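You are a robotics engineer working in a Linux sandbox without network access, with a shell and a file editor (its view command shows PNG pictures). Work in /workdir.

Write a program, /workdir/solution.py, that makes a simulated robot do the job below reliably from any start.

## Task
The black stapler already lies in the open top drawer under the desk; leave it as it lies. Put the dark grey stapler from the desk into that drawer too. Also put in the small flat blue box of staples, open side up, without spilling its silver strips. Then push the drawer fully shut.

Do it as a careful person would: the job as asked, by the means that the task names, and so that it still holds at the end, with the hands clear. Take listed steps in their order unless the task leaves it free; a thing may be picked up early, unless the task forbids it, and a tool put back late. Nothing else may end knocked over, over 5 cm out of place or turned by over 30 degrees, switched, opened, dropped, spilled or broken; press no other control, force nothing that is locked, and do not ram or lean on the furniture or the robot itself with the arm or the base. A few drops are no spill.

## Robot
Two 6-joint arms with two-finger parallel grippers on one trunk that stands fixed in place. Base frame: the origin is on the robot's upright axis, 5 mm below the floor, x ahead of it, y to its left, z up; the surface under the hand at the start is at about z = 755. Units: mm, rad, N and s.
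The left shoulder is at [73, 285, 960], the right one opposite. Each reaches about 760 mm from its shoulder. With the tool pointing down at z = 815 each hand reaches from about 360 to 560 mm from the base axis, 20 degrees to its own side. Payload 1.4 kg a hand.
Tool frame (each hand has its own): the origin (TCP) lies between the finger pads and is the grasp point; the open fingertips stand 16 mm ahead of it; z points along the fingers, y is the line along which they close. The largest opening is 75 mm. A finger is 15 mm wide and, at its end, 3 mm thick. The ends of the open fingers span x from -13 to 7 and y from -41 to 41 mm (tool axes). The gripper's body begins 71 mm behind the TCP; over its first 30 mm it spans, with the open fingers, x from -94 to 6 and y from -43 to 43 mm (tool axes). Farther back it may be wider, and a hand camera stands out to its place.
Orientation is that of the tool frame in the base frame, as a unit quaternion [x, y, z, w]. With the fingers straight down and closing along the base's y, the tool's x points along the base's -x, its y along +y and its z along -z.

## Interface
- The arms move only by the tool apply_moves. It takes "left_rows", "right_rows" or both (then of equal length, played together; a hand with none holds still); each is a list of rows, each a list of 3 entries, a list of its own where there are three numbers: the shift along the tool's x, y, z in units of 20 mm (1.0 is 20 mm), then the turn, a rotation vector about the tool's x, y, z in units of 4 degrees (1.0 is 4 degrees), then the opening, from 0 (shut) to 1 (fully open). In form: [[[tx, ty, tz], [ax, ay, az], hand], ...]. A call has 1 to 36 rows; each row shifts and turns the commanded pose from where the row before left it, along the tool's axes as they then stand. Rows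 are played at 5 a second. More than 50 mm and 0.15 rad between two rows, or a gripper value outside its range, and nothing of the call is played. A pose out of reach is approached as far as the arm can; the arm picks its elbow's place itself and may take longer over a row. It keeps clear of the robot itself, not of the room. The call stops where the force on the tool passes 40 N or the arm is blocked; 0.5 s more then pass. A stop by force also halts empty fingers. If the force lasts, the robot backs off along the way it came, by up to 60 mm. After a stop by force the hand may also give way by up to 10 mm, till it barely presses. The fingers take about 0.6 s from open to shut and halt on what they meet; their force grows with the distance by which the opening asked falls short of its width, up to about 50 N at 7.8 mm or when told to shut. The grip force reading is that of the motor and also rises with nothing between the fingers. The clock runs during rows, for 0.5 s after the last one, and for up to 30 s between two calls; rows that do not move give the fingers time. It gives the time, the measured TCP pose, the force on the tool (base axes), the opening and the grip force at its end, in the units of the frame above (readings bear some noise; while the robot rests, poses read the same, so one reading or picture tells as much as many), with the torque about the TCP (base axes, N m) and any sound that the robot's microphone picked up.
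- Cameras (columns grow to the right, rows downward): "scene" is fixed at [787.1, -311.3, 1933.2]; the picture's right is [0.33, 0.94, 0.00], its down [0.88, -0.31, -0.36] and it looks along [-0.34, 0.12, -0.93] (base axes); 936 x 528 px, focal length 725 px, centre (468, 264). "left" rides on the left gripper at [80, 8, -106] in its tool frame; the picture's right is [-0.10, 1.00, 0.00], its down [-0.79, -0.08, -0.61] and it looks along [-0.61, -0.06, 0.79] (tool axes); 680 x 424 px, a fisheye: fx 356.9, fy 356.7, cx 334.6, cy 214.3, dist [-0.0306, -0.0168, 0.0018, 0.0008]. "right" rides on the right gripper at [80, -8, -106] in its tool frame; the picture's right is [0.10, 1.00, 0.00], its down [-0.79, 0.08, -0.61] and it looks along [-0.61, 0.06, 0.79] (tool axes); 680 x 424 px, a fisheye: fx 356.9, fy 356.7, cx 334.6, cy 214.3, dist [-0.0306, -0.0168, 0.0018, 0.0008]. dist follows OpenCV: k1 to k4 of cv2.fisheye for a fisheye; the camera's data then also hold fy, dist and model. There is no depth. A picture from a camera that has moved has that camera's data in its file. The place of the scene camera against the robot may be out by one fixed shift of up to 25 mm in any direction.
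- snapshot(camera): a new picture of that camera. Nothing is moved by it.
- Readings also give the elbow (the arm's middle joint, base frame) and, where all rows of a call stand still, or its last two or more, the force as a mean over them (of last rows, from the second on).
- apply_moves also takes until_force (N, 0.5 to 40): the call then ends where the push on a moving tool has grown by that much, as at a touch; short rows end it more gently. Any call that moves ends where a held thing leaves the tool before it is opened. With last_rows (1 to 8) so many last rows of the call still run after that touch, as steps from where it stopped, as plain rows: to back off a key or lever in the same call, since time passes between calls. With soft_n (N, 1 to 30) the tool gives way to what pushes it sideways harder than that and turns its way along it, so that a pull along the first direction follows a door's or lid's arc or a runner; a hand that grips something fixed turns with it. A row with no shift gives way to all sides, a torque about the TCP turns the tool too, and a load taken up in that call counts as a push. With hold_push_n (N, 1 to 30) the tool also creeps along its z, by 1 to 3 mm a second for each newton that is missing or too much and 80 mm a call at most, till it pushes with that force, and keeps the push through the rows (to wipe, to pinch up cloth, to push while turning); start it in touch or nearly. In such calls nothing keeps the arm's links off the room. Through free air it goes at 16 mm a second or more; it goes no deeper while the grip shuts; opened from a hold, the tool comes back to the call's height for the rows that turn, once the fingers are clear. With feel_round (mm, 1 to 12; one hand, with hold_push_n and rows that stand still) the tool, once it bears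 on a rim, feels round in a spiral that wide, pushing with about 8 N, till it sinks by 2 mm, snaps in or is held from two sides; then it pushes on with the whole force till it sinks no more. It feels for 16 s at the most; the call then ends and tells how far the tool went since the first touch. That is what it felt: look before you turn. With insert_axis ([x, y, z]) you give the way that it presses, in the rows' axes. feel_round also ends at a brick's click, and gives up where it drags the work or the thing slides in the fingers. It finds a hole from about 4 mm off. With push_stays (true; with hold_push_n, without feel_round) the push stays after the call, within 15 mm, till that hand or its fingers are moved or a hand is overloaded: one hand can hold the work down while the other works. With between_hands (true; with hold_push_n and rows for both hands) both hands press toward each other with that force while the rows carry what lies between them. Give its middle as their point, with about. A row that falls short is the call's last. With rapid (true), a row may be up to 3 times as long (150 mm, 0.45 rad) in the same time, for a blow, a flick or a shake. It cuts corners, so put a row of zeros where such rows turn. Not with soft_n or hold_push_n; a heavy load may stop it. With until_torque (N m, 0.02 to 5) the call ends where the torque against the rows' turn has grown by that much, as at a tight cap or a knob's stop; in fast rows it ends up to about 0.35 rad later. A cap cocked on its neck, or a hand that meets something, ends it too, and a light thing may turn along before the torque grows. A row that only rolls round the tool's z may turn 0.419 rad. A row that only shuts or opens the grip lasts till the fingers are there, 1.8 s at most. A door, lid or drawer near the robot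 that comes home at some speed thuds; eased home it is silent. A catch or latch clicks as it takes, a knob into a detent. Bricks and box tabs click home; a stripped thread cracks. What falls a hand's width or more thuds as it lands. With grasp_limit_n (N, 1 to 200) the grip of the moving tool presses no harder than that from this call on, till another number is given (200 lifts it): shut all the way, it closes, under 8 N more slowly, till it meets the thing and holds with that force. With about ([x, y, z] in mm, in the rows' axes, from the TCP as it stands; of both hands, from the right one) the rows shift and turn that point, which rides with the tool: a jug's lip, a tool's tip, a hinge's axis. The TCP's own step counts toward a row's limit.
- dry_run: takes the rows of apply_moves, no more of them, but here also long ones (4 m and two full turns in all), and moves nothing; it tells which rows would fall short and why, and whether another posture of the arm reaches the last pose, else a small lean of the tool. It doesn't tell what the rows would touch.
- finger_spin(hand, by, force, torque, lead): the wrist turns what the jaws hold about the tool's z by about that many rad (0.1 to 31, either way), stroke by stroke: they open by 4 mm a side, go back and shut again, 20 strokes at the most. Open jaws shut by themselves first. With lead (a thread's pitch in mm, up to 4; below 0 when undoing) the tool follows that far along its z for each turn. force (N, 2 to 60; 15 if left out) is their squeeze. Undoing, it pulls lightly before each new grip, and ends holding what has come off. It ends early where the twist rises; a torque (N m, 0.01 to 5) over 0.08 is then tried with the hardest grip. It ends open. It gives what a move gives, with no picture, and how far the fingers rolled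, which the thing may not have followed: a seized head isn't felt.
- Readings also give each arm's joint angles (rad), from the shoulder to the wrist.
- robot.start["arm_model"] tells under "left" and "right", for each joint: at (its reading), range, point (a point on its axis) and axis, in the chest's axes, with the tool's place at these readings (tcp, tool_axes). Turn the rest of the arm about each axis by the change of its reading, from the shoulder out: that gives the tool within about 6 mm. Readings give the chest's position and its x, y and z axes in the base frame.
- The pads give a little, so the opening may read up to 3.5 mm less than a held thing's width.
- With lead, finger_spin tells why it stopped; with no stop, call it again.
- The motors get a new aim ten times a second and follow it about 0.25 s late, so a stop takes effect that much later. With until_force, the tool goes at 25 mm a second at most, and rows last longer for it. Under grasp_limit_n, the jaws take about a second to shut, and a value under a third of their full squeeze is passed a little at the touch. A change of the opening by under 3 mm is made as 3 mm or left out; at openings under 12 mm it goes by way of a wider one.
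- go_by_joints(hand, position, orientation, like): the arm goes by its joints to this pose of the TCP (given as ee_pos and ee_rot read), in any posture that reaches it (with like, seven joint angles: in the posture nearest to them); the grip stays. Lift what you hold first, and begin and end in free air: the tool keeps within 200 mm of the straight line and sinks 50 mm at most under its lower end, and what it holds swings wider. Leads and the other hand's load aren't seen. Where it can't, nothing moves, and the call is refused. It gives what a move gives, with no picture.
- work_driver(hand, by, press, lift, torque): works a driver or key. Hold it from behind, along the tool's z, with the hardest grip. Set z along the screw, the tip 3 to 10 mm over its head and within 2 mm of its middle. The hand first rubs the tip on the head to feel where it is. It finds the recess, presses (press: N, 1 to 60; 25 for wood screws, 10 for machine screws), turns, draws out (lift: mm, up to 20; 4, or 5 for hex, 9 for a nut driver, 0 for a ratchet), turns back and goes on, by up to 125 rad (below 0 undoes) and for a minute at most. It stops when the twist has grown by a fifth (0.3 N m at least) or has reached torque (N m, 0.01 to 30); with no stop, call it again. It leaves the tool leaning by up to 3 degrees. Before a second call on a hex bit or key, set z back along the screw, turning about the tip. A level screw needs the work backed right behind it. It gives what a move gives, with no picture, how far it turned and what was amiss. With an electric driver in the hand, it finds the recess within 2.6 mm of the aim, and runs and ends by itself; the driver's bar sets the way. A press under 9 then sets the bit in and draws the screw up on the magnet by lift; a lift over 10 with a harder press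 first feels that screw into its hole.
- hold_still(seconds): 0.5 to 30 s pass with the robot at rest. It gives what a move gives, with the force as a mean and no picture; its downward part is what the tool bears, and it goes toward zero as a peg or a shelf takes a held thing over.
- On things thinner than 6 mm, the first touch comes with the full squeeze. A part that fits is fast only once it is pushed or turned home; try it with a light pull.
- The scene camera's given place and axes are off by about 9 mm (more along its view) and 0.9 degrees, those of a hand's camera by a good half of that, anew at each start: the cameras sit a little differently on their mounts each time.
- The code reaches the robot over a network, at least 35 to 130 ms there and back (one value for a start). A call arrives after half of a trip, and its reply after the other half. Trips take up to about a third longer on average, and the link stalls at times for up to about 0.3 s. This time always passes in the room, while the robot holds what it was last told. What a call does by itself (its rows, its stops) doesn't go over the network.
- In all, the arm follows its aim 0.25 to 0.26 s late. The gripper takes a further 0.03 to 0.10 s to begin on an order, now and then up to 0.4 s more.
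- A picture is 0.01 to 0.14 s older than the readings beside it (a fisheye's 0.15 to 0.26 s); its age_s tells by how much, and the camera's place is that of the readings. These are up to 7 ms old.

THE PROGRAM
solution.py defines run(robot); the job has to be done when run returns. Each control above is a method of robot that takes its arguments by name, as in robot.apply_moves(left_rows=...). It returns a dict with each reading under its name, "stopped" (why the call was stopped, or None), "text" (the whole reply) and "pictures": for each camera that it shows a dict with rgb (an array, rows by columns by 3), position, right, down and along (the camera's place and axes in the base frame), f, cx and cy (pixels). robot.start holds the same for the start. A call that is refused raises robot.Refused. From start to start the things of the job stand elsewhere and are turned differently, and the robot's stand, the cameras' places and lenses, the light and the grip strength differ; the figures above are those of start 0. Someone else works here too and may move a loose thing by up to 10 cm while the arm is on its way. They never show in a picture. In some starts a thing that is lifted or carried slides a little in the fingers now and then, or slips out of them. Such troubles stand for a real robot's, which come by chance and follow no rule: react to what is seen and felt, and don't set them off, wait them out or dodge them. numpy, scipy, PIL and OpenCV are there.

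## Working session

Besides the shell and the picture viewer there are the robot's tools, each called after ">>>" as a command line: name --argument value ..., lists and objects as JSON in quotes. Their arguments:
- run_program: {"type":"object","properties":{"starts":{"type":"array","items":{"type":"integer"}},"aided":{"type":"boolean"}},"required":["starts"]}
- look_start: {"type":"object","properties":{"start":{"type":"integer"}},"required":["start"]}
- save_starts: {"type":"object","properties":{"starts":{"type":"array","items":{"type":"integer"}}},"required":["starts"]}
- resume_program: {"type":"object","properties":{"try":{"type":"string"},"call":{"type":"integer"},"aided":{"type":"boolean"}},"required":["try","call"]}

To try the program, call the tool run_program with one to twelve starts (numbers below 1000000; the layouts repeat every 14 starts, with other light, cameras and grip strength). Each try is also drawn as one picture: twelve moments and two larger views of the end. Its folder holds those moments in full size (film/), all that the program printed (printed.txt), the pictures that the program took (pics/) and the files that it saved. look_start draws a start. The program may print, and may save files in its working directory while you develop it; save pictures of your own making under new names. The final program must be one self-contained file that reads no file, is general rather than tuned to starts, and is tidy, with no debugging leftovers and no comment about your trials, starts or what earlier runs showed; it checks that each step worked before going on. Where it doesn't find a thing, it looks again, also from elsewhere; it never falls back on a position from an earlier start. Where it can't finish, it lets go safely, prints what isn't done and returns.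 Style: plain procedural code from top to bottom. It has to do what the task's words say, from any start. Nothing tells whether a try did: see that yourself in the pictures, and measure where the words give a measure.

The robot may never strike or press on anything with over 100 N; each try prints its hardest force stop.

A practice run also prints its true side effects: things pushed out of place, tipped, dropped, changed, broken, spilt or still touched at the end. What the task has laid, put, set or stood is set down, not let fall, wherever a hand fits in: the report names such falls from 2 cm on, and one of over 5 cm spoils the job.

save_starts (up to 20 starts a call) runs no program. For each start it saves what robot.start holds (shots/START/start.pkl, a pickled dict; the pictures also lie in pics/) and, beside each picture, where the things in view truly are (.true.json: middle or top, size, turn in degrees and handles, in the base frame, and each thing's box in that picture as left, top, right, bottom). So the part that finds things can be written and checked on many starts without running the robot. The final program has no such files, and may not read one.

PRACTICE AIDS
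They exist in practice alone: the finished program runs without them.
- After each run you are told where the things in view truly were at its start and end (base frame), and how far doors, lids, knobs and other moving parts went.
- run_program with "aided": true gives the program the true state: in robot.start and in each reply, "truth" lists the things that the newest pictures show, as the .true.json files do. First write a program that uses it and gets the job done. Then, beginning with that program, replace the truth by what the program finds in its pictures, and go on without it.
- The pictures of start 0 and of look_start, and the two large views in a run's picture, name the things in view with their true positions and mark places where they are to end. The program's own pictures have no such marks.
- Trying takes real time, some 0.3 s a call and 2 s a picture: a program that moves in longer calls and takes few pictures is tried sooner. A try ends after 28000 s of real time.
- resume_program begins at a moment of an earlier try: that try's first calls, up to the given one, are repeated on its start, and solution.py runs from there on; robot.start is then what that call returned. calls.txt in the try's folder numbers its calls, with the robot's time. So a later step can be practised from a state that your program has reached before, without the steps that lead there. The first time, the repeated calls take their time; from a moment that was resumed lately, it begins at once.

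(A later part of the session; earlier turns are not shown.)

```bash
cd /workdir/dev; cat p5_plan.py p6_move.py
```

```text
# ---------------------------------------------------------------- room for the arm

# A stance is a tool pose as six numbers: x, y and z in the desk frame, the yaw of the way that the
# hand faces, the tilt of the fingers from straight down toward that way, and a lean to the side.
UP = np.array([0, 0, 1.0, 0, 0, 0])
STANCE_SCALE = np.array([1, 1, 1, 150, 150, 150])
AMPLE = 45.0


def stance_pose(stance):
    x, y, z, yaw, tilt, lean = np.moveaxis(stance, -1, 0)
    return shift(x, y, z) @ turn("z", yaw) @ turn("x", lean) @ turn("y", np.pi - tilt)


def yaw_of(pose):
    return np.arctan2(-pose[..., 0, 1], pose[..., 1, 1])


def stance_of(pose):
    tilt, lean = np.arctan2(-pose[..., 2, 0], -pose[..., 2, 2]), np.arcsin(np.clip(pose[..., 2, 1], -1, 1))
    return np.concatenate([pose[..., :3, 3], np.stack([yaw_of(pose), tilt, lean], -1)], -1)


def above(stance, height):
    """The stance drawn back upward, in the plane between its fingers."""
    return stance + height * np.r_[(turn("z", stance[3]) @ turn("x", stance[5]))[:3, 2], 0, 0, 0]


def stance_now(job, hand):
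    return stance_of(tool_pose(job, hand))


def obstacle(x, y, z, pose=np.eye(4)):
    """A box, as the way from the desk frame to its middle and its half sizes."""
    low, high = np.array([x, y, z], float).T
    return invert(pose @ shift(*(low + high) / 2)), (high - low) / 2


def thing_obstacle(name, pose):
    grow = 10 if name == "black stapler" else 0
    x, y, z = SIZE[name] / [2, 2, 1] + grow
    return obstacle((-x, x), (-y, y), (0, z), pose)


def drawer_obstacles(slid):
    pose = shift(y=-slid)
    return [obstacle((-158, -DRAWER_HALF), (-200, 180), (-20, WALL_TOP), pose),
            obstacle((DRAWER_HALF, 160), (-200, 180), (-20, WALL_TOP), pose),
            obstacle((-200, 204), (DRAWER_FRONT, 195), (-26, FRONT_TOP), pose),
            obstacle((-170, -136), (135, 245), (90, 126), pose)]


def handle_obstacle(slid):
    return obstacle((-86, 78), (195, HANDLE_FRONT), (HANDLE_BOTTOM, HANDLE_TOP), shift(y=-slid))


def fixed_obstacles(job):
    """The cabinet, the wall, the back of the desk, the chair and the robot's chest."""
    return [obstacle((-200, 205), (-700, CABINET_FRONT), (-500, CABINET_TOP)),
            obstacle((250, 600), (-900, 900), (-500, 1500)),
            obstacle((-900, 250), (-1200, -640), (0, 900)),
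            obstacle((-900, 250), (300, 900), (-500, 0)),
            obstacle((-900, 250), (660, 1200), (0, 480)),
            obstacle(CHEST[:, 0], CHEST[:, 1], (0, CHEST[1, 2]), invert(desk_pose(job["state"])))]


def surfaces(job):
    """The desk top and the drawer's floor, which fingertips and things may touch."""
    return [obstacle((-900, 250), (-900, DESK_EDGE), (210, DESK_TOP)),
            obstacle((-158, 160), (-200, 180), (-200, 0), shift(y=-job["state"][SLID]))]


def obstacles(job, but=None):
    """All that nothing may touch, but for one of the things."""
    slid = job["state"][SLID]
    things = [thing_obstacle(name, pose) for name, pose in job["things"].items() if name != but]
    return fixed_obstacles(job) + drawer_obstacles(slid) + [handle_obstacle(slid)] + things + job["felt"]


def clearance(balls, boxes):
    """Each ball's distance from the nearest box, up to an ample one."""
    flat = balls.reshape(-1, 4)
    free = np.full(len(flat), AMPLE)
    for to_box, half in boxes:
        outside = abs(apply(to_box, flat[:, :3])) - half
        farthest = np.maximum(np.maximum(outside[:, 0], outside[:, 1]), outside[:, 2])
        near = np.flatnonzero(farthest - flat[:, 3] < free)
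        distance = length(np.maximum(outside[near], 0)) + np.minimum(farthest[near], 0)
        free[near] = np.minimum(free[near], distance - flat[near, 3])
    return free.reshape(balls.shape[:-1])


def thing_balls(name):
    x, y, z = SIZE[name]
    return np.transpose(grid(np.linspace(-x / 2, x / 2, int(x / 30) + 2),
                             np.linspace(-y / 2, y / 2, int(y / 50) + 2), (2, z - 2), (1,)))


def reach(job, hand, stances):
    """The arm's joint angles at these stances, and its reach to spare."""
    tools = invert(arm_to_desk(job, hand)) @ stance_pose(stances)
    return solve_joints(hand, tools, job["state"][ARM_PART[hand]["joints"]])


def covered_arm(job, hand, joints):
    to_desk = arm_to_desk(job, hand)
    return arm_balls([to_desk @ frame for frame in arm_frames(hand, joints)])


def risk(free):
    """What a clearance costs in a plan: 100 at a touch and next to nothing at 25 mm."""
    return 100 * np.exp(-np.maximum(free, -50) / 5)


def stance_risks(job, hand, stances, gap, boxes):
    """The risk of standing at each stance, from the arm's limits and from what is around it."""
    joints, spare = reach(job, hand, stances)
    risks, good = np.full(len(stances), np.inf), spare > 2
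    arm = clearance(covered_arm(job, hand, joints[good]), boxes + surfaces(job))
    fingers = clearance(moved_balls(stance_pose(stances[good]), finger_balls(gap)), boxes)
    risks[good] = risk(1.5 * spare[good]) + risk(arm.min(-1)) + risk(fingers.min(-1))
    return risks


def fall_harm(job, poses):
    """What it would cost if the held thing fell from each pose: little from low over the bare desk,
    more over the drawer, and most over another thing, the cabinet's front or the floor."""
    x, y, z = np.moveaxis(poses[..., :3, 3], -1, 0)
    lowered = shift(z=DESK_TOP - z) @ poses
    others = [thing_obstacle(name, pose) for name, pose in job["things"].items()]
    beside = clearance(moved_balls(lowered, thing_balls(job["held"]["name"])), others).min(-1)
    off_desk = np.clip((y - DESK_EDGE + 30) / 30, 0, 1)
    off_middle = np.maximum(abs(x) - 60, 0) / 10 + np.clip((CABINET_FRONT + 50 - y) / 30, 0, 1)
    return np.clip(5 - beside / 3, 0, 5) + off_desk * (0.5 + off_middle) + np.maximum(z - DESK_TOP, 0) / 100


def along(way, shares, scale):
    """The stances at these shares of a way's length."""
    gone = np.r_[0, length(np.diff(way, axis=0) * scale).cumsum()]
    return np.transpose([np.interp(shares * gone[-1], gone, column) for column in way.T])


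def way_costs(job, hand, ways):
    """What each way costs by its length, its lack of clearance and the harm of a fall."""
    held, tools = job["held"], stance_pose(ways)
    own = finger_balls(job["reading"][hand + "_finger_gap"] if held else FULL_GAP * job["opening"][hand])
    if held:
        own = np.r_[own, moved_balls(held["pose"], thing_balls(held["name"]))]
    joints, spare = reach(job, hand, ways)
    balls = np.concatenate([covered_arm(job, hand, joints), moved_balls(tools, own)], -2)
    free = np.concatenate([clearance(balls, obstacles(job) + surfaces(job)), 3 * spare[..., None]], -1)
    steps = length(np.diff(ways, axis=1, prepend=ways[:, :1]) * STANCE_SCALE)
    gone = steps.cumsum(1)[..., None]
    wanted = np.minimum(free[:, :1] + gone / 4, free[:, -1:] + (gone[:, -1:] - gone) / 4)
    lack = np.maximum(np.minimum(wanted, 32) - free, 0).max(-1)
    harm = fall_harm(job, tools @ held["pose"]) if held else 0
    DEBUG(locals())
    return (steps * (1 + lack / 4 + harm)).sum(1) + 30 * lack.max(1)


def bend_way(job, hand, corners, spread):
    """Smooths a rough way and bends it by a random search. Gives its cost and its stances."""
    shares = (1 - np.cos(np.linspace(0, np.pi, 33))) / 2
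    line, waves = along(np.array(corners), shares, STANCE_SCALE), np.sin(np.pi * np.outer(shares, (1, 2, 3)))
    line[1:-1] = (line[:-2] + line[1:-1] + line[2:]) / 3
    random = np.random.default_rng(0)
    best = mean = np.zeros((3, 6))
    spread = np.outer([1, 0.6, 0.3], spread)
    for _ in range(10):
        bends = np.r_[[best, mean], mean + spread * random.standard_normal((70, 3, 6))]
        costs = way_costs(job, hand, line + waves @ bends)
        good = bends[np.argsort(costs)[:9]]
        best, mean, spread = good[0], good.mean(0), (spread + 2 * good.std(0)) / 3
        if costs.min() < 1.02 * length((line[-1] - line[0]) * STANCE_SCALE) + 1:
            break
    return costs.min(), line + waves @ best


def plan_way(job, hand, end):
    """A way of stances from where the tool is. A thing may go along the desk's edge to the drawer."""
    ends = np.array([stance_now(job, hand), end])
    out = ends[:, :2] - apply(arm_to_desk(job, hand), ARM_BASE[None] * [1, SIDE[hand], 1])[:, :2]
    heading = np.arctan2(out[:, 1], out[:, 0])
    ends[:, 3] = heading + wrap(ends[:, 3] - heading)
    choices = [bend_way(job, hand, ends, [60, 60, 70, 0.3, 0 if job["held"] else 0.15, 0])]
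    if job["held"] and ends[0, 2] > DESK_TOP > ends[1, 2]:
        (x, _, z, _, tilt, _), yaw = ends[0], np.pi * np.round(ends[:, 3].mean() / np.pi)
        middle = np.clip(x, -55, 55)
        places = (x, DESK_EDGE - 35), (middle, DESK_EDGE - 35), (middle, CABINET_FRONT + 60)
        corners = [ends[0], *[(*place, z + 5, yaw, tilt, 0) for place in places], ends[1]]
        choices.append(bend_way(job, hand, corners, [20, 20, 25, 0.2, 0, 0]))
    way = min(choices, key=lambda choice: choice[0])[1]
    DEBUG(locals())
    return way


# ---------------------------------------------------------------- where and how to put a thing

DRAWER_ROOM = {"x": (-DRAWER_HALF, DRAWER_HALF), "y": (CABINET_FRONT, DRAWER_FRONT), "z": 0.0, "step": 11}
DESK_ROOM = {"x": (-420, 200), "y": (-450, DESK_EDGE + 8), "z": DESK_TOP, "step": 18}
OPEN_GAP = {name: min(size[1] + 24, FULL_GAP) for name, size in SIZE.items()}
RELAY_COST = 25.0


def grasps_of(name):
    """The ways to hold a thing across its width, as the hand, its pose on the thing and a cost."""
    offsets = (0, -15, 15) if name == "box" else (0, -24, 24)
    return [{"hand": hand, "pose": stance_pose(np.array([offset, 0, FINGERTIP, 0, np.radians(tilt), 0])),
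             "cost": abs(offset) / 4 + (tilt / (12 if tilt > 0 else 6))**2}
            for hand, offset, tilt in itertools.product(HANDS, offsets, range(-12, 31, 6))]


def free_places(job, name, room):
    """Poses at which the thing fits into a room, and the risk of each."""
    x, y, yaw = grid(np.arange(*room["x"], room["step"]), np.arange(*room["y"], room["step"]),
                     np.radians(np.arange(0, 180, 15)))
    poses = shift(x, y, room["z"]) @ turn("z", yaw)
    balls = moved_balls(poses, thing_balls(name))
    low, high = np.transpose([room["x"], room["y"]])
    free = np.minimum(np.minimum(balls[..., :2] - low, high - balls[..., :2]).min(-1),
                      clearance(balls, obstacles(job, name))).min(-1)
    return poses[free > 8], risk(free[free > 8])


def both_ways(poses):
    return np.array([poses, poses @ turn("z", np.pi)])


def holding_risks(job, name, grasps, poses):
    """The risk of each grasp (last axis) on the thing at each of a stack of poses."""
    boxes, flat = obstacles(job, name), poses.reshape(-1, 4, 4)
    risks = []
    for grasp in grasps:
        hand, stances = grasp["hand"], stance_of(flat @ grasp["pose"])
        risks.append(stance_risks(job, hand, stances, OPEN_GAP[name], boxes)
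                     + risk(2 * reach(job, hand, stances + 110 * UP)[1] + 5))
    return np.transpose(risks).reshape(poses.shape[:-2] + (len(grasps),))


def ways_to_take(job, name, grasps):
    """For each grasp the least risk of taking the thing where it lies, the end to take it from and
    how to lean the hand for it. A stapler that is taken with a lean rolls into line as it is gripped."""
    flips, leans = grid((0, np.pi), np.radians((0, -8, 8, -15, 15) if name != "box" else (0,)))
    flips, leaned = turn("z", flips), shift(z=25 + 28 * abs(leans)) @ turn("x", leans) @ shift(z=-25)
    risks = holding_risks(job, name, grasps, job["things"][name] @ leaned @ flips) + 150 * abs(leans)[:, None]
    return risks.min(0), flips[risks.argmin(0)], leaned[risks.argmin(0)]


def routes_into_drawer(job, name, relay):
    """The best route to each part of the drawer. With relay, a route may lead over a spot on the
    desk where the thing is taken anew, by either hand. A route names its first move."""
    grasps = grasps_of(name)
    costs = np.array([grasp["cost"] for grasp in grasps])
    at_start, flips, leans = ways_to_take(job, name, grasps)
    taking = having = at_start + costs
    if relay:
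        spots, spot_risks = free_places(job, name, DESK_ROOM)
        at_spot = holding_risks(job, name, grasps, both_ways(spots))
        bringing = taking + at_spot.min(0) + spot_risks[:, None]
        retaking = bringing.min(1, keepdims=True) + at_spot.min(0) + costs + RELAY_COST
        having = np.minimum(taking, retaking.min(0))
    places, place_risks = free_places(job, name, DRAWER_ROOM)
    useful = np.flatnonzero(having < having.min() + 60)
    if len(useful) == 0 or len(places) == 0:
        return []
    routes, ends = {}, both_ways(places)
    totals = having[useful] + holding_risks(job, name, [grasps[k] for k in useful], ends) + place_risks[:, None]
    if not relay:
        totals += 2 * abs(wrap(yaw_of(ends)[..., None] - yaw_of(job["things"][name] @ flips[useful])))
    for way, place in sorted(np.argwhere(totals.min(2) < 300).tolist(), key=lambda at: totals[tuple(at)].min()):
        first = last = useful[totals[way, place].argmin()]
        goal = end = ends[way, place]
        part = (*(end[:2, 3] // 22), yaw_of(end) // 0.5)
        if part in routes:
            continue
        if having[last] < taking[last]:
            spot = retaking[:, last].argmin()
            first = bringing[spot].argmin()
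            goal = both_ways(spots[spot])[at_spot[:, spot, first].argmin()]
        routes[part] = {"risk": totals[way, place].min(), "end": end, "last tool": end @ grasps[last]["pose"],
                        "hand": grasps[first]["hand"], "grasp": flips[first] @ grasps[first]["pose"],
                        "lean": leans[first], "goal": goal @ flips[first]}
    return list(routes.values())


def plan_move(job, name):
    """The next move of a thing. The stapler's place is chosen so that the box gets a good one too."""
    best = None
    for relay in (False, True):
        routes = routes_into_drawer(job, name, relay)
        box_to_come = name != "box" and lies_on_desk(job, "box")
        later = routes_into_drawer(job, "box", relay) if box_to_come else []
        if box_to_come and not later and not relay:
            continue
        if later:
            risks, ends, tools = (np.array([route[key] for route in later]) for key in ("risk", "end", "last tool"))
            balls = np.concatenate([moved_balls(ends, thing_balls("box")),
                                    moved_balls(tools, np.r_[finger_balls(FULL_GAP), HAND_BALLS])], 1)
            for route in routes:
                free = clearance(balls, [thing_obstacle(name, route["end"])]).min(1)
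                route["risk"] += (risks + risk(free - 6)).min()
        best = min(routes, key=lambda route: route["risk"], default=None)
        DEBUG(locals())
        if best and best["risk"] < RELAY_COST + 10:
            break
    return best


def lies_on_desk(job, name):
    return name in job["things"] and area_of(job["things"][name]) is ON_DESK


# ---------------------------------------------------------------- moving

# Friction makes each joint trail its aim by about this much, in the direction that it last moved.
BACKLASH = np.radians([0.15, 0.55, 0.35, 0.2, 0.15, 0.2])


def play(job, hand, poses, **options):
    """Sends a hand's aim through these poses of the base frame. False if the robot stopped."""
    for at in range(0, len(poses), 36):
        part = poses[at:at + 36]
        steps = [to_vector(invert(last) @ pose) for last, pose in zip([job["aim"][hand]] + part, part)]
        rows = [[(step[:3] / 20).tolist(), (np.degrees(step[3:]) / 4).tolist(), job["opening"][hand]]
                for step in steps]
        try:
            job["reading"] = job["robot"].apply_moves(**{hand + "_rows": rows}, **options)
        except job["robot"].Refused as reason:
            print(f"A move was refused: {reason}")
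            return False
        if job["reading"]["stopped"]:
            job["aim"][hand], job["trail"][hand] = read_pose(job["reading"], hand), 0.0
            return False
        for step in np.diff(solve_joints(hand, np.array([job["aim"][hand]] + part))[0], axis=0):
            job["trail"][hand] = np.clip(job["trail"][hand] + step, -BACKLASH, BACKLASH)
        job["aim"][hand] = part[-1]
    return True


def set_fingers(job, hand, gap, rows=1, **options):
    job["opening"][hand] = gap / FULL_GAP
    play(job, hand, [job["aim"][hand]] * rows, **options)


def finger_gap(job, hand):
    return job["reading"][hand + "_finger_gap"]


def travel(job, hand, stance):
    """Takes a hand through free air to a stance. False if it did not get there."""
    pace = 20 if job["held"] else 32
    way = plan_way(job, hand, stance)
    scale = STANCE_SCALE * [1, 1, 1, 2, 2, 2]
    count = int(length(np.diff(way, axis=0) * scale).sum() / pace) + 4
    speeds = np.minimum(np.minimum(np.arange(1, count + 1), np.arange(count, 0, -1)), 4)
    poses = [job["aim"][hand]]
    for point in along(way, speeds.cumsum() / speeds.sum(), scale):
        poses += between(poses[-1], pose_to_read(job, hand, stance_pose(point)), 45, 0.14)
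    arrived = play(job, hand, poses[1:]) and length(error_to(job, hand, stance)[:3]) < 30
    DEBUG(locals())
    return arrived


def error_to(job, hand, stance):
    """How far a stance lies ahead of, beside and above the tool, and by what angles it differs."""
    error = stance - stance_now(job, hand)
    return np.r_[error[:3] @ turn("z", stance[3])[:3, :3], wrap(error[3:])]


def steer(job, hand, stance, step=10, **options):
    """Straight to a stance, allowing for the lag with which the soft arm follows its aim just now."""
    poses = job["aim"][hand], read_pose(job["reading"], hand), pose_to_read(job, hand, stance_pose(stance))
    aim, now, goal = solve_joints(hand, np.array(poses))[0]
    trail = np.clip(job["trail"][hand] + 2 * (goal - now), -BACKLASH, BACKLASH)
    aim = arm_frames(hand, aim + goal - now + trail - job["trail"][hand])[-1]
    moved = play(job, hand, between(job["aim"][hand], aim, step, 0.06), **options)
    DEBUG(locals())
    return moved


def draw_back(job, hand, stance):
    """Straight to a stance in free air, from where the tool may be pressing on something."""
    play(job, hand, between(job["aim"][hand], pose_to_read(job, hand, stance_pose(stance)), 12, 0.06))


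def settle(job, hand, stance, sideways):
    """Steers till the tool is at a stance, within a given distance along the fingers' closing line."""
    for _ in range(6):
        near = above(stance, -np.clip(error_to(job, hand, stance)[2], 0, 3))
        if (abs(error_to(job, hand, near)) < [5, sideways, 4, 0.025, 0.04, 0.03]).all():
            return True
        if not steer(job, hand, near):
            break
    DEBUG(locals())
    return False


def nudge(job, hand, move, step=10, **options):
    """Shifts the aim by a vector of the desk frame."""
    aim = shift(*(desk_pose(job["state"])[:3, :3] @ move[:3])) @ job["aim"][hand]
    return play(job, hand, between(job["aim"][hand], aim, step, 0.06), **options)


def touch_down(job, hand, stance, free):
    """Lowers the tool toward a stance, below the free height in short steps, till it rests, and
    takes the pressure off again. Gives how far above the stance it came to rest."""
    for height in (free + 23, free):
        if stance_now(job, hand)[2] > stance[2] + height + 7:
            steer(job, hand, above(stance, height), step=7)
    height, pressed = stance_now(job, hand)[2] - stance[2], 0.0
    unloaded = job["reading"][hand + "_force"][2]
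    for _ in range(int(height / 4) + 8):
        if not nudge(job, hand, -5 * UP, step=3):
            break
        last, height = height, stance_now(job, hand)[2] - stance[2]
        pressed = pressed + 5 - (last - height) if last - height < 3.2 else 0.0
        expected = height < 4 or job["reading"][hand + "_force"][2] > unloaded + 6
        if pressed > (3.5 if expected else 11):
            break
    nudge(job, hand, (pressed + 3) * UP)
    DEBUG(locals())
    return height


def park(job, hand):
    """Takes a hand up and out to its own side."""
    side = SIDE[hand]
    rest = invert(desk_pose(job["state"])) @ stance_pose(np.array([290, 440 * side, 960, 0.5 * side, 0.1, 0]))
    if length(tool_pose(job, hand)[:3, 3] - rest[:3, 3]) > 50:
        travel(job, hand, stance_of(rest))


# ---------------------------------------------------------------- looking

LOOKOUTS = [(-170, -300, DESK_TOP), (-20, 0, 0), (-200, -420, DESK_TOP), (-50, -70, 0), (-40, -320, DESK_TOP),
            (-50, 80, 0), (-260, -260, DESK_TOP), (70, -280, DESK_TOP)]


def look(job, camera, things=()):
    """Takes a picture, calibrates on it and gives it with the fitted things."""
    shot = take_shot(job, camera)
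    shot["quality"], fitted = match(job, shot, things)
    DEBUG(locals())
    return shot, fitted


def go_and_look(job, point, distance=300):
    """Brings the hand camera that gets there best to where it sees a point, and takes a picture."""
    yaw, tilt, farther = grid(np.radians(np.arange(-180, 180, 15)), np.radians((0, 10, 20, 30)), (0, 60, 120, 180))
    poses = shift(*point) @ turn("z", yaw) @ turn("y", np.pi - tilt)
    poses = poses @ shift(0.37 * (distance + farther) - 80, 0, 106 - 0.93 * (distance + farther))
    stances, choices = stance_of(poses), []
    for hand in HANDS:
        costs = (stance_risks(job, hand, stances, FULL_GAP, obstacles(job) + surfaces(job)) + farther / 15
                 + 10 * tilt + 3 * abs(reach(job, hand, stances)[0] - read_joints(job["reading"], hand)).sum(1))
        choices.append((costs.min(), hand, costs.argmin()))
    cost, hand, best = min(choices)
    if cost < 100:
        park(job, OTHER[hand])
        job["opening"][hand] = 1.0
        travel(job, hand, stances[best])
    return look(job, hand)[0]


def pictures_of(job, areas):
    """Ever new pictures of the areas: first with the arms as they stand, then from elsewhere."""
    for camera in ("scene",) + HANDS:
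        yield look(job, camera)[0]
    for hand in HANDS:
        park(job, hand)
    yield look(job, "scene")[0]
    for point in LOOKOUTS:
        if area_of(shift(*point)) in areas:
            yield go_and_look(job, point)
    yield look(job, "scene")[0]


def note(job, name, pose):
    """Notes where a thing lies, or that this is not known."""
    for form in FORMS[name]:
        job["things"].pop(form, None)
    if pose is not None:
        job["things"][name] = shift(*pose[:2, 3], area_of(pose)["z"]) @ turn("z", yaw_of(pose))


def spot(job, shot, name, areas):
    """Looks for a thing in one picture and notes what is seen of it. Gives its fit, or None."""
    fit = search(job, shot, name, areas)
    if fit:
        note(job, fit["name"], fit["pose"])
        if name == "box":
            job["silver"] = silver_share(shot, fit["pose"])
    DEBUG(locals())
    return fit


def locate(job, name, areas):
    """Looks for a thing till it is found. False if no picture shows it."""
    return any(spot(job, shot, name, areas) for shot in pictures_of(job, areas))
```

```bash
cd /workdir/dev; cat p7_job.py; cat build.py; cat show.py
```

```text
# ---------------------------------------------------------------- taking and setting down

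# The box is of card, and a stapler that lies on its side is gripped on its lever.
GRIP_FORCE = {**dict.fromkeys(SHAPES, 9), "stapler": 40}
CLEAR = SIZE["stapler"][2] + 70


def is_between_fingers(job, hand, name):
    least = 35 if name in FORMS["stapler"] else SIZE[name][1] - 7
    return least < finger_gap(job, hand) < SIZE[name][1] + 4


def has_moved(pose, before):
    """Whether a thing, whose ends may have been taken for each other, lies elsewhere."""
    return pose is None or length(pose[:2, 3] - before[:2, 3]) > 12 or abs(pose[:3, 0] @ before[:3, 1]) > 0.12


def see_close(job, hand, name):
    """Gives a picture of a thing under the hand, and its pose as measured from the tool or None."""
    expected = job["things"][name]
    shot, _ = look(job, hand, [lying_thing(name, expected)])
    fit = spot(job, shot, name, [area_of(expected)])
    if fit is None:
        note(job, name, None)
        return shot, None
    return shot, camera_pose(job, shot) @ shot["view"] @ fit["pose"]


def approach(job, name, move):
    """Brings the open fingers close over a thing, looking at it on the way down. Gives the stance
    for the grip, or None if the things do not lie as they did when the move was planned."""
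    hand, planned = move["hand"], dict(job["things"])
    grasp = move["lean"] @ move["grasp"]
    stance = stance_of(planned[name] @ grasp)
    park(job, OTHER[hand])
    job["opening"][hand] = OPEN_GAP[name] / FULL_GAP
    if not travel(job, hand, above(stance, SIZE[name][2] + 55)):
        return None
    for height in (30, 12, 8):
        shot, pose = see_close(job, hand, name)
        if height == 30 and name != "box" and lies_on_desk(job, name) and lies_on_desk(job, "box"):
            spot(job, shot, "box", [ON_DESK])
        if any(has_moved(job["things"].get(other), before) for other, before in planned.items()):
            draw_back(job, hand, above(stance, CLEAR))
            return None
        pose = max(both_ways(pose), key=lambda way: way[:3, 0] @ planned[name][:3, 0])
        stance = stance_of(pose @ grasp)
        settle(job, hand, above(stance, SIZE[name][2] + height), (OPEN_GAP[name] - SIZE[name][1]) / 6)
    return stance


def take(job, name, move):
    """Grips a thing with the fingertips down at the desk, and lifts it. False if it isn't held."""
    hand, stance = move["hand"], approach(job, name, move)
    if stance is None:
        return False
    if touch_down(job, hand, stance, 7) < 8:
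        set_fingers(job, hand, 0, rows=3, grasp_limit_n=GRIP_FORCE[name])
        job["held"] = {"name": name, "hand": hand, "frame": "tool", "pose": invert(move["grasp"]),
                       "doubt": HELD_DOUBT}
    DEBUG(locals())
    note(job, name, None)
    if not job["held"]:
        draw_back(job, hand, above(stance, CLEAR))
    elif still_held(job):
        from_chest = np.r_[invert(desk_pose(job["state"]))[:3, 0], 0, 0, 0]
        nudge(job, hand, above(stance, 35) - stance + 5 * from_chest + 12 * UP, step=8)
    return still_held(job)


def let_go(job):
    """Opens the fingers and draws the hand up and clear."""
    name, hand = job["held"]["name"], job["held"]["hand"]
    stance, job["held"] = stance_now(job, hand), None
    set_fingers(job, hand, OPEN_GAP[name], rows=2)
    steer(job, hand, above(stance, 20), step=6)
    steer(job, hand, above(stance, 95), step=15)


def still_held(job):
    """Whether the thing is between the fingers. If not, the hand draws back."""
    held = job["held"]
    if held and not is_between_fingers(job, held["hand"], held["name"]):
        print(f"The {held['name']} is not between the fingers; looking for it.")
        let_go(job)
    return job["held"] is not None


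def see_hold(job, grasp):
    """Looks how the held thing sits in the fingers. Gives how much lower it hangs than it was
    gripped, or None if the picture does not tell."""
    held = job["held"]
    name, shot = held["name"], take_shot(job, held["hand"])
    fit = match(job, shot, [held])[1][0]
    if fit["found"] < 0.75:
        slides = np.arange(0, SIZE[name][2] - 5, SIZE[name][2] / 3)
        fit = best_fit(job, shot, [{**held, "pose": invert(grasp) @ shift(z=-slide)} for slide in slides])
    DEBUG(locals())
    if fit is None:
        return None
    held["pose"] = fit["pose"]
    return max(0.0, -apply(grasp @ fit["pose"], CORNERS[name])[:, 2].min())


def bring_down(job, goal, grasp):
    """Carries the held thing to a pose and lowers it. True if it rests there, still held."""
    name, hand = job["held"]["name"], job["held"]["hand"]
    stance, tallest = stance_of(goal @ grasp), SIZE["stapler"][2]
    heights = (WALL_TOP + 40, tallest + 12) if area_of(goal) is IN_DRAWER else (45,)
    sag = max(0.0, -apply(grasp @ job["held"]["pose"], CORNERS[name])[:, 2].min())
    arrived = travel(job, hand, stance + (heights[0] + sag) * UP)
    for height in heights:
        if arrived:
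            settle(job, hand, stance + (height + (sag or 0)) * UP, 8)
        if not still_held(job) or not arrived:
            return False
        sag = see_hold(job, grasp)
    sure = sag is not None and len(job["things"]) == 2
    height = touch_down(job, hand, stance + (sag or 0) * UP, 9 if sure else tallest)
    if not still_held(job):
        return False
    if height > 15 + (SIZE[name][2] if sag is None else (see_hold(job, grasp) or sag) - sag):
        x, y, _ = SIZE[name] / 2
        job["felt"].append(obstacle((-x, x), (-y, y), (0, height), goal))
        draw_back(job, hand, stance + (heights[0] + height) * UP)
        return False
    return True


def move_thing(job, name, move):
    """Makes a planned move. A thing that slides as it is lifted, or can't be set down at the
    goal, goes back to where it lay. True if the hand has set it down."""
    origin = job["things"][name]
    if not take(job, name, move):
        return False
    firm = (see_hold(job, move["grasp"]) or 0) < 0.45 * SIZE[name][2]
    for goal in (move["goal"] if firm else origin, origin, origin):
        if still_held(job) and bring_down(job, goal, move["grasp"]):
            let_go(job)
            note(job, name, goal)
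            see_close(job, move["hand"], name)
            return True
    if still_held(job):
        touch_down(job, move["hand"], stance_now(job, move["hand"]) - 300 * UP, 300)
        let_go(job)
    return False


def stow(job, thing):
    """Lays a thing into the drawer, taking it up again wherever it may fall. Gives what is amiss,
    or None once it has been set down and seen there."""
    laid = False
    for _ in range(12):
        if job["things"].keys().isdisjoint(FORMS[thing]) and not locate(job, thing, [ON_DESK, IN_DRAWER]):
            return f"the {thing} was not found"
        name, = job["things"].keys() & FORMS[thing]
        if laid and not lies_on_desk(job, name):
            return None
        move = plan_move(job, name)
        if move is None:
            break
        laid = move_thing(job, name, move)
    return f"the {thing} could not be taken and laid into the drawer"


# ---------------------------------------------------------------- shutting the drawer

PUSH_HEIGHT = HANDLE_BOTTOM - 18
PUSH_START = HANDLE_FRONT + 10
INWARD = np.array([0, -1.0, 0, 0, 0, 0])


def plan_push(job):
    """The hand, its stance at the open drawer's handle, and how far it can push the drawer in."""
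    x, yaw, tilt = grid(np.arange(-55, 50, 20), np.radians(np.arange(-150, -25, 10)), np.radians(np.arange(20, 56, 5)))
    stances = np.c_[x, 0 * x + PUSH_START, 0 * x + PUSH_HEIGHT, yaw, tilt, 0 * x]
    costs = abs(x) / 30 + 4 * (yaw + np.pi / 2)**2 + 30 * (tilt - 0.7)**2
    now, choices = job["state"][SLID], []
    for hand in HANDS:
        worst = np.zeros(len(x))
        for slid in np.r_[np.arange(now - 40, DRAWER_TRAVEL - 50, 20), DRAWER_TRAVEL]:
            boxes = fixed_obstacles(job) + drawer_obstacles(max(slid, now))
            worst = np.maximum(worst, stance_risks(job, hand, stances + slid * INWARD, 0, boxes))
            if slid == DRAWER_TRAVEL:
                worst += risk(reach(job, hand, stances + (slid + 50) * INWARD)[1] + 10)
            if worst.min() < 25 and (slid > now + 30 or slid == DRAWER_TRAVEL):
                choices.append((-slid, (worst + costs).min(), hand, (worst + costs).argmin()))
    if not choices:
        return None
    slid, _, hand, best = min(choices)
    DEBUG(locals())
    return hand, stances[best], -slid


def expect_slid(job, slid, doubt):
    job["state"][SLID] = slid
    job["doubt"][SLID] = job["doubt"][:, SLID] = 0
    job["doubt"][SLID, SLID] = doubt**2


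def push_force(job, hand):
    return desk_pose(job["state"])[:3, 1] @ job["reading"][hand + "_force"]


def press_home(job, hand):
    """Presses on till the catch clicks or the drawer stands a firm push."""
    for _ in range(20):
        DEBUG(locals())
        if "click" in str(job["reading"].get("heard")) or push_force(job, hand) > 32:
            return
        if not nudge(job, hand, 7 * INWARD, step=4):
            return


def push_drawer(job, hand, stance, goal):
    """Pushes the drawer in at its handle with the shut fingers, backs off and looks how far it went."""
    start = job["state"][SLID]
    park(job, OTHER[hand])
    job["opening"][hand] = 0.0
    if not travel(job, hand, stance + (start - 45) * INWARD):
        return
    look(job, hand)
    for slid in np.r_[np.arange(start - 15, goal - 30, 60), goal - 20]:
        if not steer(job, hand, stance + slid * INWARD, step=12) or push_force(job, hand) > 32:
            break
        DEBUG(locals())
    else:
        steer(job, hand, stance + goal * INWARD, step=4)
        if goal == DRAWER_TRAVEL:
            press_home(job, hand)
    reached = stance[1] - stance_now(job, hand)[1]
    draw_back(job, hand, stance + (reached - 50) * INWARD)
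    expect_slid(job, np.clip(reached, start, DRAWER_TRAVEL), 8)
    look(job, hand)
    look(job, "scene")


def shut_drawer(job):
    """Pushes the drawer in, if need be with one hand after the other. True once it is seen shut."""
    job["things"], job["felt"] = {}, []
    for _ in range(4):
        push = plan_push(job)
        if push is None:
            return False
        push_drawer(job, *push)
        if job["state"][SLID] > DRAWER_TRAVEL - 6:
            return True
    return False


# ---------------------------------------------------------------- the job

def find_furniture(job):
    """Finds the desk in the scene camera's picture, if need be with the hands moved out of the way."""
    shot = make_shot("scene", job["reading"]["pictures"]["scene"], job["reading"])
    for _ in range(2):
        if find_desk(job, shot):
            return True
        for hand in HANDS:
            aside = shift(0, 80 * SIDE[hand], 30) @ job["aim"][hand]
            play(job, hand, between(job["aim"][hand], aside, 20, 0.1))
        shot = take_shot(job, "scene")
    return find_desk(job, shot)


def do_job(job):
    """Gives a list of what is not done."""
    if not find_furniture(job):
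        return ["the desk with its open drawer was not found, so nothing is put away"]
    for hand in HANDS:
        look(job, hand)
    for name, area in (("box", ON_DESK), ("black stapler", IN_DRAWER), ("stapler", ON_DESK)):
        locate(job, name, [area])
    undone = [amiss for amiss in (stow(job, "stapler"), stow(job, "box")) if amiss]
    if "box" in job["things"] and job["silver"] < 0.28:
        undone.append("not all strips of staples show in the box")
    if any(lies_on_desk(job, name) for name in job["things"]):
        undone.append("the drawer is left open")
    elif not shut_drawer(job):
        undone.append("the drawer is not fully shut")
    return undone


def run(robot):
    start = robot.start
    job = {"robot": robot, "reading": start,
           "state": np.zeros(STATE_SIZE), "doubt": np.diag(FIRST_DOUBT**2),
           "first joints": {hand: read_joints(start, hand) for hand in HANDS},
           "aim": {hand: read_pose(start, hand) for hand in HANDS},
           "trail": dict.fromkeys(HANDS, 0.0), "opening": dict.fromkeys(HANDS, 1.0),
           "things": {}, "held": None, "felt": [], "silver": 0.0}
    undone = do_job(job)
    if job["state"].any():
        for hand in HANDS:
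            park(job, hand)
    print(f"Not done: {'; '.join(undone)}." if undone else "Done: both things are in the drawer and it is shut.")
import json,glob,sys,textwrap,re
def fmt(name,pts):
    items=['(%s)'%', '.join('%g'%round(v,1) for v in p) for p in pts];ind=' '*(len(name)+3);lines=['']
    for it in items:
        if len(ind)+len(lines[-1])+len(it)>100:lines.append('')
        lines[-1]+=it+', '
    return '['+('\n'+ind).join(l.rstrip() for l in lines)[:-1]+']'
def source(debug=True):
    s=''.join(open(f).read() for f in sorted(glob.glob('/workdir/dev/p[0-9]_*.py')))
    for k,v in json.load(open('/workdir/dev/shapes.json')).items():s=s.replace('= '+k,'= '+fmt(k,v))
    if not debug: s=''.join(l for l in s.splitlines(True) if 'DEBUG' not in l)
    return s
if __name__=='__main__':
    open('/workdir/dev/S.py','w').write(source()+'\nLAST={}\ndef DEBUG(d): LAST.clear(); LAST.update(d)\n')
    if 'dev' in sys.argv: open('/workdir/solution.py','w').write(source()+open('/workdir/dev/dbg.py').read()+open('/workdir/dev/logger.py').read()+(open('/workdir/dev/drop.py').read()+'_DROP=%r\n'%((sys.argv[2],float(sys.argv[3]),float(sys.argv[4])),) if len(sys.argv)>2 else ''))
    if 'final' in sys.argv: open('/workdir/solution.py','w').write(source(False))
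from u import *
import sys,glob
# show.py run call call ... (negative call: no overlay)
ims=[]
for a in sys.argv[1:]:
    if '_' in a:L=pickle.load(open(glob.glob('../runs/'+a.replace('_','_start')+'/log.pkl')[0],'rb'));continue
    o=L[abs(int(a))][2];im=gam(list(o['pictures'].values())[0]['rgb'][...,::-1],.7).copy()
    if int(a)>0:
        for u,ok in zip(*o['dbg']['overlay']):cv2.circle(im,tuple(u.round().astype(int).tolist()),1,(0,255,0) if ok else (0,0,255),-1)
    ims.append(cv2.putText(cv2.resize(im,(680,424)),a,(5,20),0,.6,(0,255,255),2))
cv2.imwrite('v.png',grid(ims,2))
```

```bash
cd /workdir/dev; export OMP_NUM_THREADS=1; python3 show.py 015_121 46 -46 015_126 68 -68; cat t_chan.py; cat u.py; cat refit.py
```

```text
from u import *
import S,sys,glob
from multiprocessing import Pool
V={'wood':lambda r,g,b:1.5*(r-.8*b),'r-.5b':lambda r,g,b:1.5*(r-.5*b),'rb':lambda r,g,b:150*(r-b)/(r+b+20),'rgb':lambda r,g,b:200*(2*r-b-g)/(2*r+b+g+30),'rg':lambda r,g,b:300*(r-g)/(r+g+20)}
def one(run):
    out=[]
    S.SHAPES['box'][0]['look']=(4,-1)
    for tag,job,mk,dbg,P in looks(S,run):
        th=[t for t in dbg['things'] if t['name']=='box']
        if not th:continue
        t=th[0];kind='held' if t['frame']=='tool' else 'desk' if t['pose'][2,3]>100 else 'drawer'
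        if kind=='desk' and any(o[1]=='desk' for o in out):continue
        row=[]
        for k,f in V.items():
            shot=mk();shot['channels'].append(f(*np.moveaxis(shot['rgb'],2,0)).astype(np.float32))
            fit=S.match(job,shot,[t],learn=False)[1][0];row.append(fit['found'])
        if fit['in view']>.3: out.append((tag,kind,row))
    return out
runs=[d.split('/')[-1] for p in sys.argv[1:] for d in sorted(glob.glob('/workdir/runs/'+p))]
R=sum(Pool(2).map(one,runs,1),[]);print(list(V))
for kind in('desk','held','drawer'):
    A=np.array([r for _,k,r in R if k==kind]);print(kind,len(A),'mean',A.mean(0),'p10',np.percentile(A,10,axis=0),'min',A.min(0))
import pickle,json,cv2,numpy as np
from scipy.spatial.transform import Rotation as Rot
np.set_printoptions(precision=2,suppress=True,linewidth=170)
def load(s):
    d=pickle.load(open(f'/workdir/shots/{s}/start.pkl','rb'))
    T={}
    for c in ['scene','left','right']:
        for t in json.load(open(f'/workdir/shots/{s}/pics/000_{c}.true.json'))['things']: T.setdefault(t['name'],t)
    T['start']=s
    return d,T
def Rz(a): c,s=np.cos(a),np.sin(a); return np.array([[c,-s,0],[s,c,0],[0,0,1.]])
def dframe(T):
    if T['start']>=14:
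        T0=load(T['start']%14)[1];o,y=dframe(T0);return o+np.array(T['staple box']['centre'])-T0['staple box']['centre'],y
    o=np.array(T['top desk drawer']['top']); b=np.array(T['staple box']['centre']); k=np.array(T['drawer key']['handles'][0])
    v=k-b
    yaw=np.arctan2(v[1],v[0])-np.arctan2(484,-65.5)
    return o,yaw
def grid(ims,n):
    ims=list(ims)
    while len(ims)%n: ims.append(ims[0]*0)
    return np.vstack([np.hstack(ims[i:i+n]) for i in range(0,len(ims),n)])
def gam(im,g=0.6): return (255*(im/255.)**g).astype(np.uint8)
def cam_of(p):
    return dict(R=Rot.from_matrix(np.array([p['right'],p['down'],p['along']]).T).as_matrix(),t=np.array(p['position'],float),f=p['f'],fy=p.get('fy',p['f']),cx=p['cx'],cy=p['cy'],dist=p.get('dist'))
def project(c,P):
    X=(np.asarray(P,float)-c['t'])@c['R']
    if c['dist'] is None: xy=X[...,:2]/np.maximum(X[...,2:],1)
    else:
        r=np.hypot(X[...,0],X[...,1])+1e-9; th=np.arctan2(r,X[...,2]); k=c['dist'];t2=th*th
        xy=X[...,:2]*(th*(1+t2*(k[0]+t2*(k[1]+t2*(k[2]+t2*k[3]))))/r)[...,None]
    return xy*[c['f'],c['fy']]+[c['cx'],c['cy']]
def moved(c,v):
    c=dict(c);c['t']=c['t']+v[:3];c['R']=Rot.from_rotvec(v[3:]).as_matrix()@c['R'];return c
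def in_frame(c,o,R):
    c=dict(c);c['t']=(c['t']-o)@R;c['R']=R.T@c['R'];return c
SAVED=list(range(56))+[63,68,82,96]
def newjob(S,d):
    return {'state':np.zeros(S.STATE_SIZE),'doubt':np.diag(S.FIRST_DOUBT**2),'reading':d,'first joints':{h:S.read_joints(d,h) for h in S.HANDS}}
def truepose(S,T):
    o,y=dframe(T);D=S.shift(*o)@S.turn('z',y);st=T['grey stapler'];b=T['staple box']
    return D,S.invert(D)@S.shift(*st['centre'][:2],o[2]+280)@S.turn('z',np.radians(st['yaw']+90)),S.shift(-88,-266,280)
def overlay(L,k=1.5):
    im=cv2.resize(gam(L['shot']['rgb'][...,::-1].clip(0,255),.7),None,fx=k,fy=k)
    for u,ok in zip(L['edges']['pixel'],L['on_edge']):cv2.circle(im,tuple(int(round((a+.5)*k-.5)) for a in u),1,(0,255,0) if ok else (0,0,255),-1)
    return im
def looks(S,pattern):
    """yields (tag, job, shot, dbg, true poses in desk frame)"""
    import glob
    for f in sorted(glob.glob('/workdir/runs/'+pattern+'/log.pkl')):
        L=pickle.load(open(f,'rb'));rd=L[0][2]
        for i,(n,k,o) in enumerate(L):
            if n=='apply_moves' and 'refused' not in o:rd=o
            if 'dbg' not in o:continue
            job=newjob(S,L[0][2]);job.update(reading=rd,state=o['dbg']['state'].copy(),doubt=o['dbg']['doubt'].copy(),things=dict(o['dbg']['known']),held=None)
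            T=o.get('truth') or []
            if isinstance(T,dict):T=T.get('things',[])
            P={}
            for t in T:
                nm={'grey stapler':'stapler','staple box':'box','black stapler':'black stapler'}.get(t['name'])
                if nm:P[nm]=S.invert(S.desk_pose(job['state']))@S.shift(*t['centre'])@S.shift(z=-(7 if nm=='box' else 16))@S.turn('z',np.radians(t['yaw']+(0 if nm=='box' else 90)))
            cam=k['camera']
            yield f.split('/')[-2].replace('start','')+' %d'%i,job,(lambda cam=cam,o=o,rd=rd:S.make_shot(cam,o['pictures'][cam],rd)),o['dbg'],P
from u import *
import S,sys
# refit.py name run call run call ...: crops with fresh fits
nm=sys.argv[1];ims=[]
for r,c in zip(sys.argv[2::2],sys.argv[3::2]):
    for tag,job,mk,dbg,P in looks(S,r.replace('_','_start')):
        if tag!=r+' '+c:continue
        shot=mk();f=S.match(job,shot,[S.lying_thing(nm,job['things'][nm])],learn=False)[1][0];L=S.LAST
        px=L['edges']['pixel'][L['edges']['body']==0];ok=L['on_edge'][L['edges']['body']==0];m=(px.min(0)+px.max(0))/2;k=250/np.ptp(px,axis=0).max()
        im=cv2.warpAffine(gam(shot['rgb'][...,::-1].clip(0,255),.6),np.array([[k,0,170-k*m[0]],[0,k,170-k*m[1]]]),(340,340))
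        for u,o in zip((px-m)*k+170,ok):cv2.circle(im,tuple(u.round().astype(int).tolist()),1,(0,255,0) if o else (0,0,255),-1)
        ims.append(cv2.putText(im,tag+' %.2f'%f['found'],(5,20),0,.6,(0,255,255),1))
cv2.imwrite('v.png',grid(ims,4))
```

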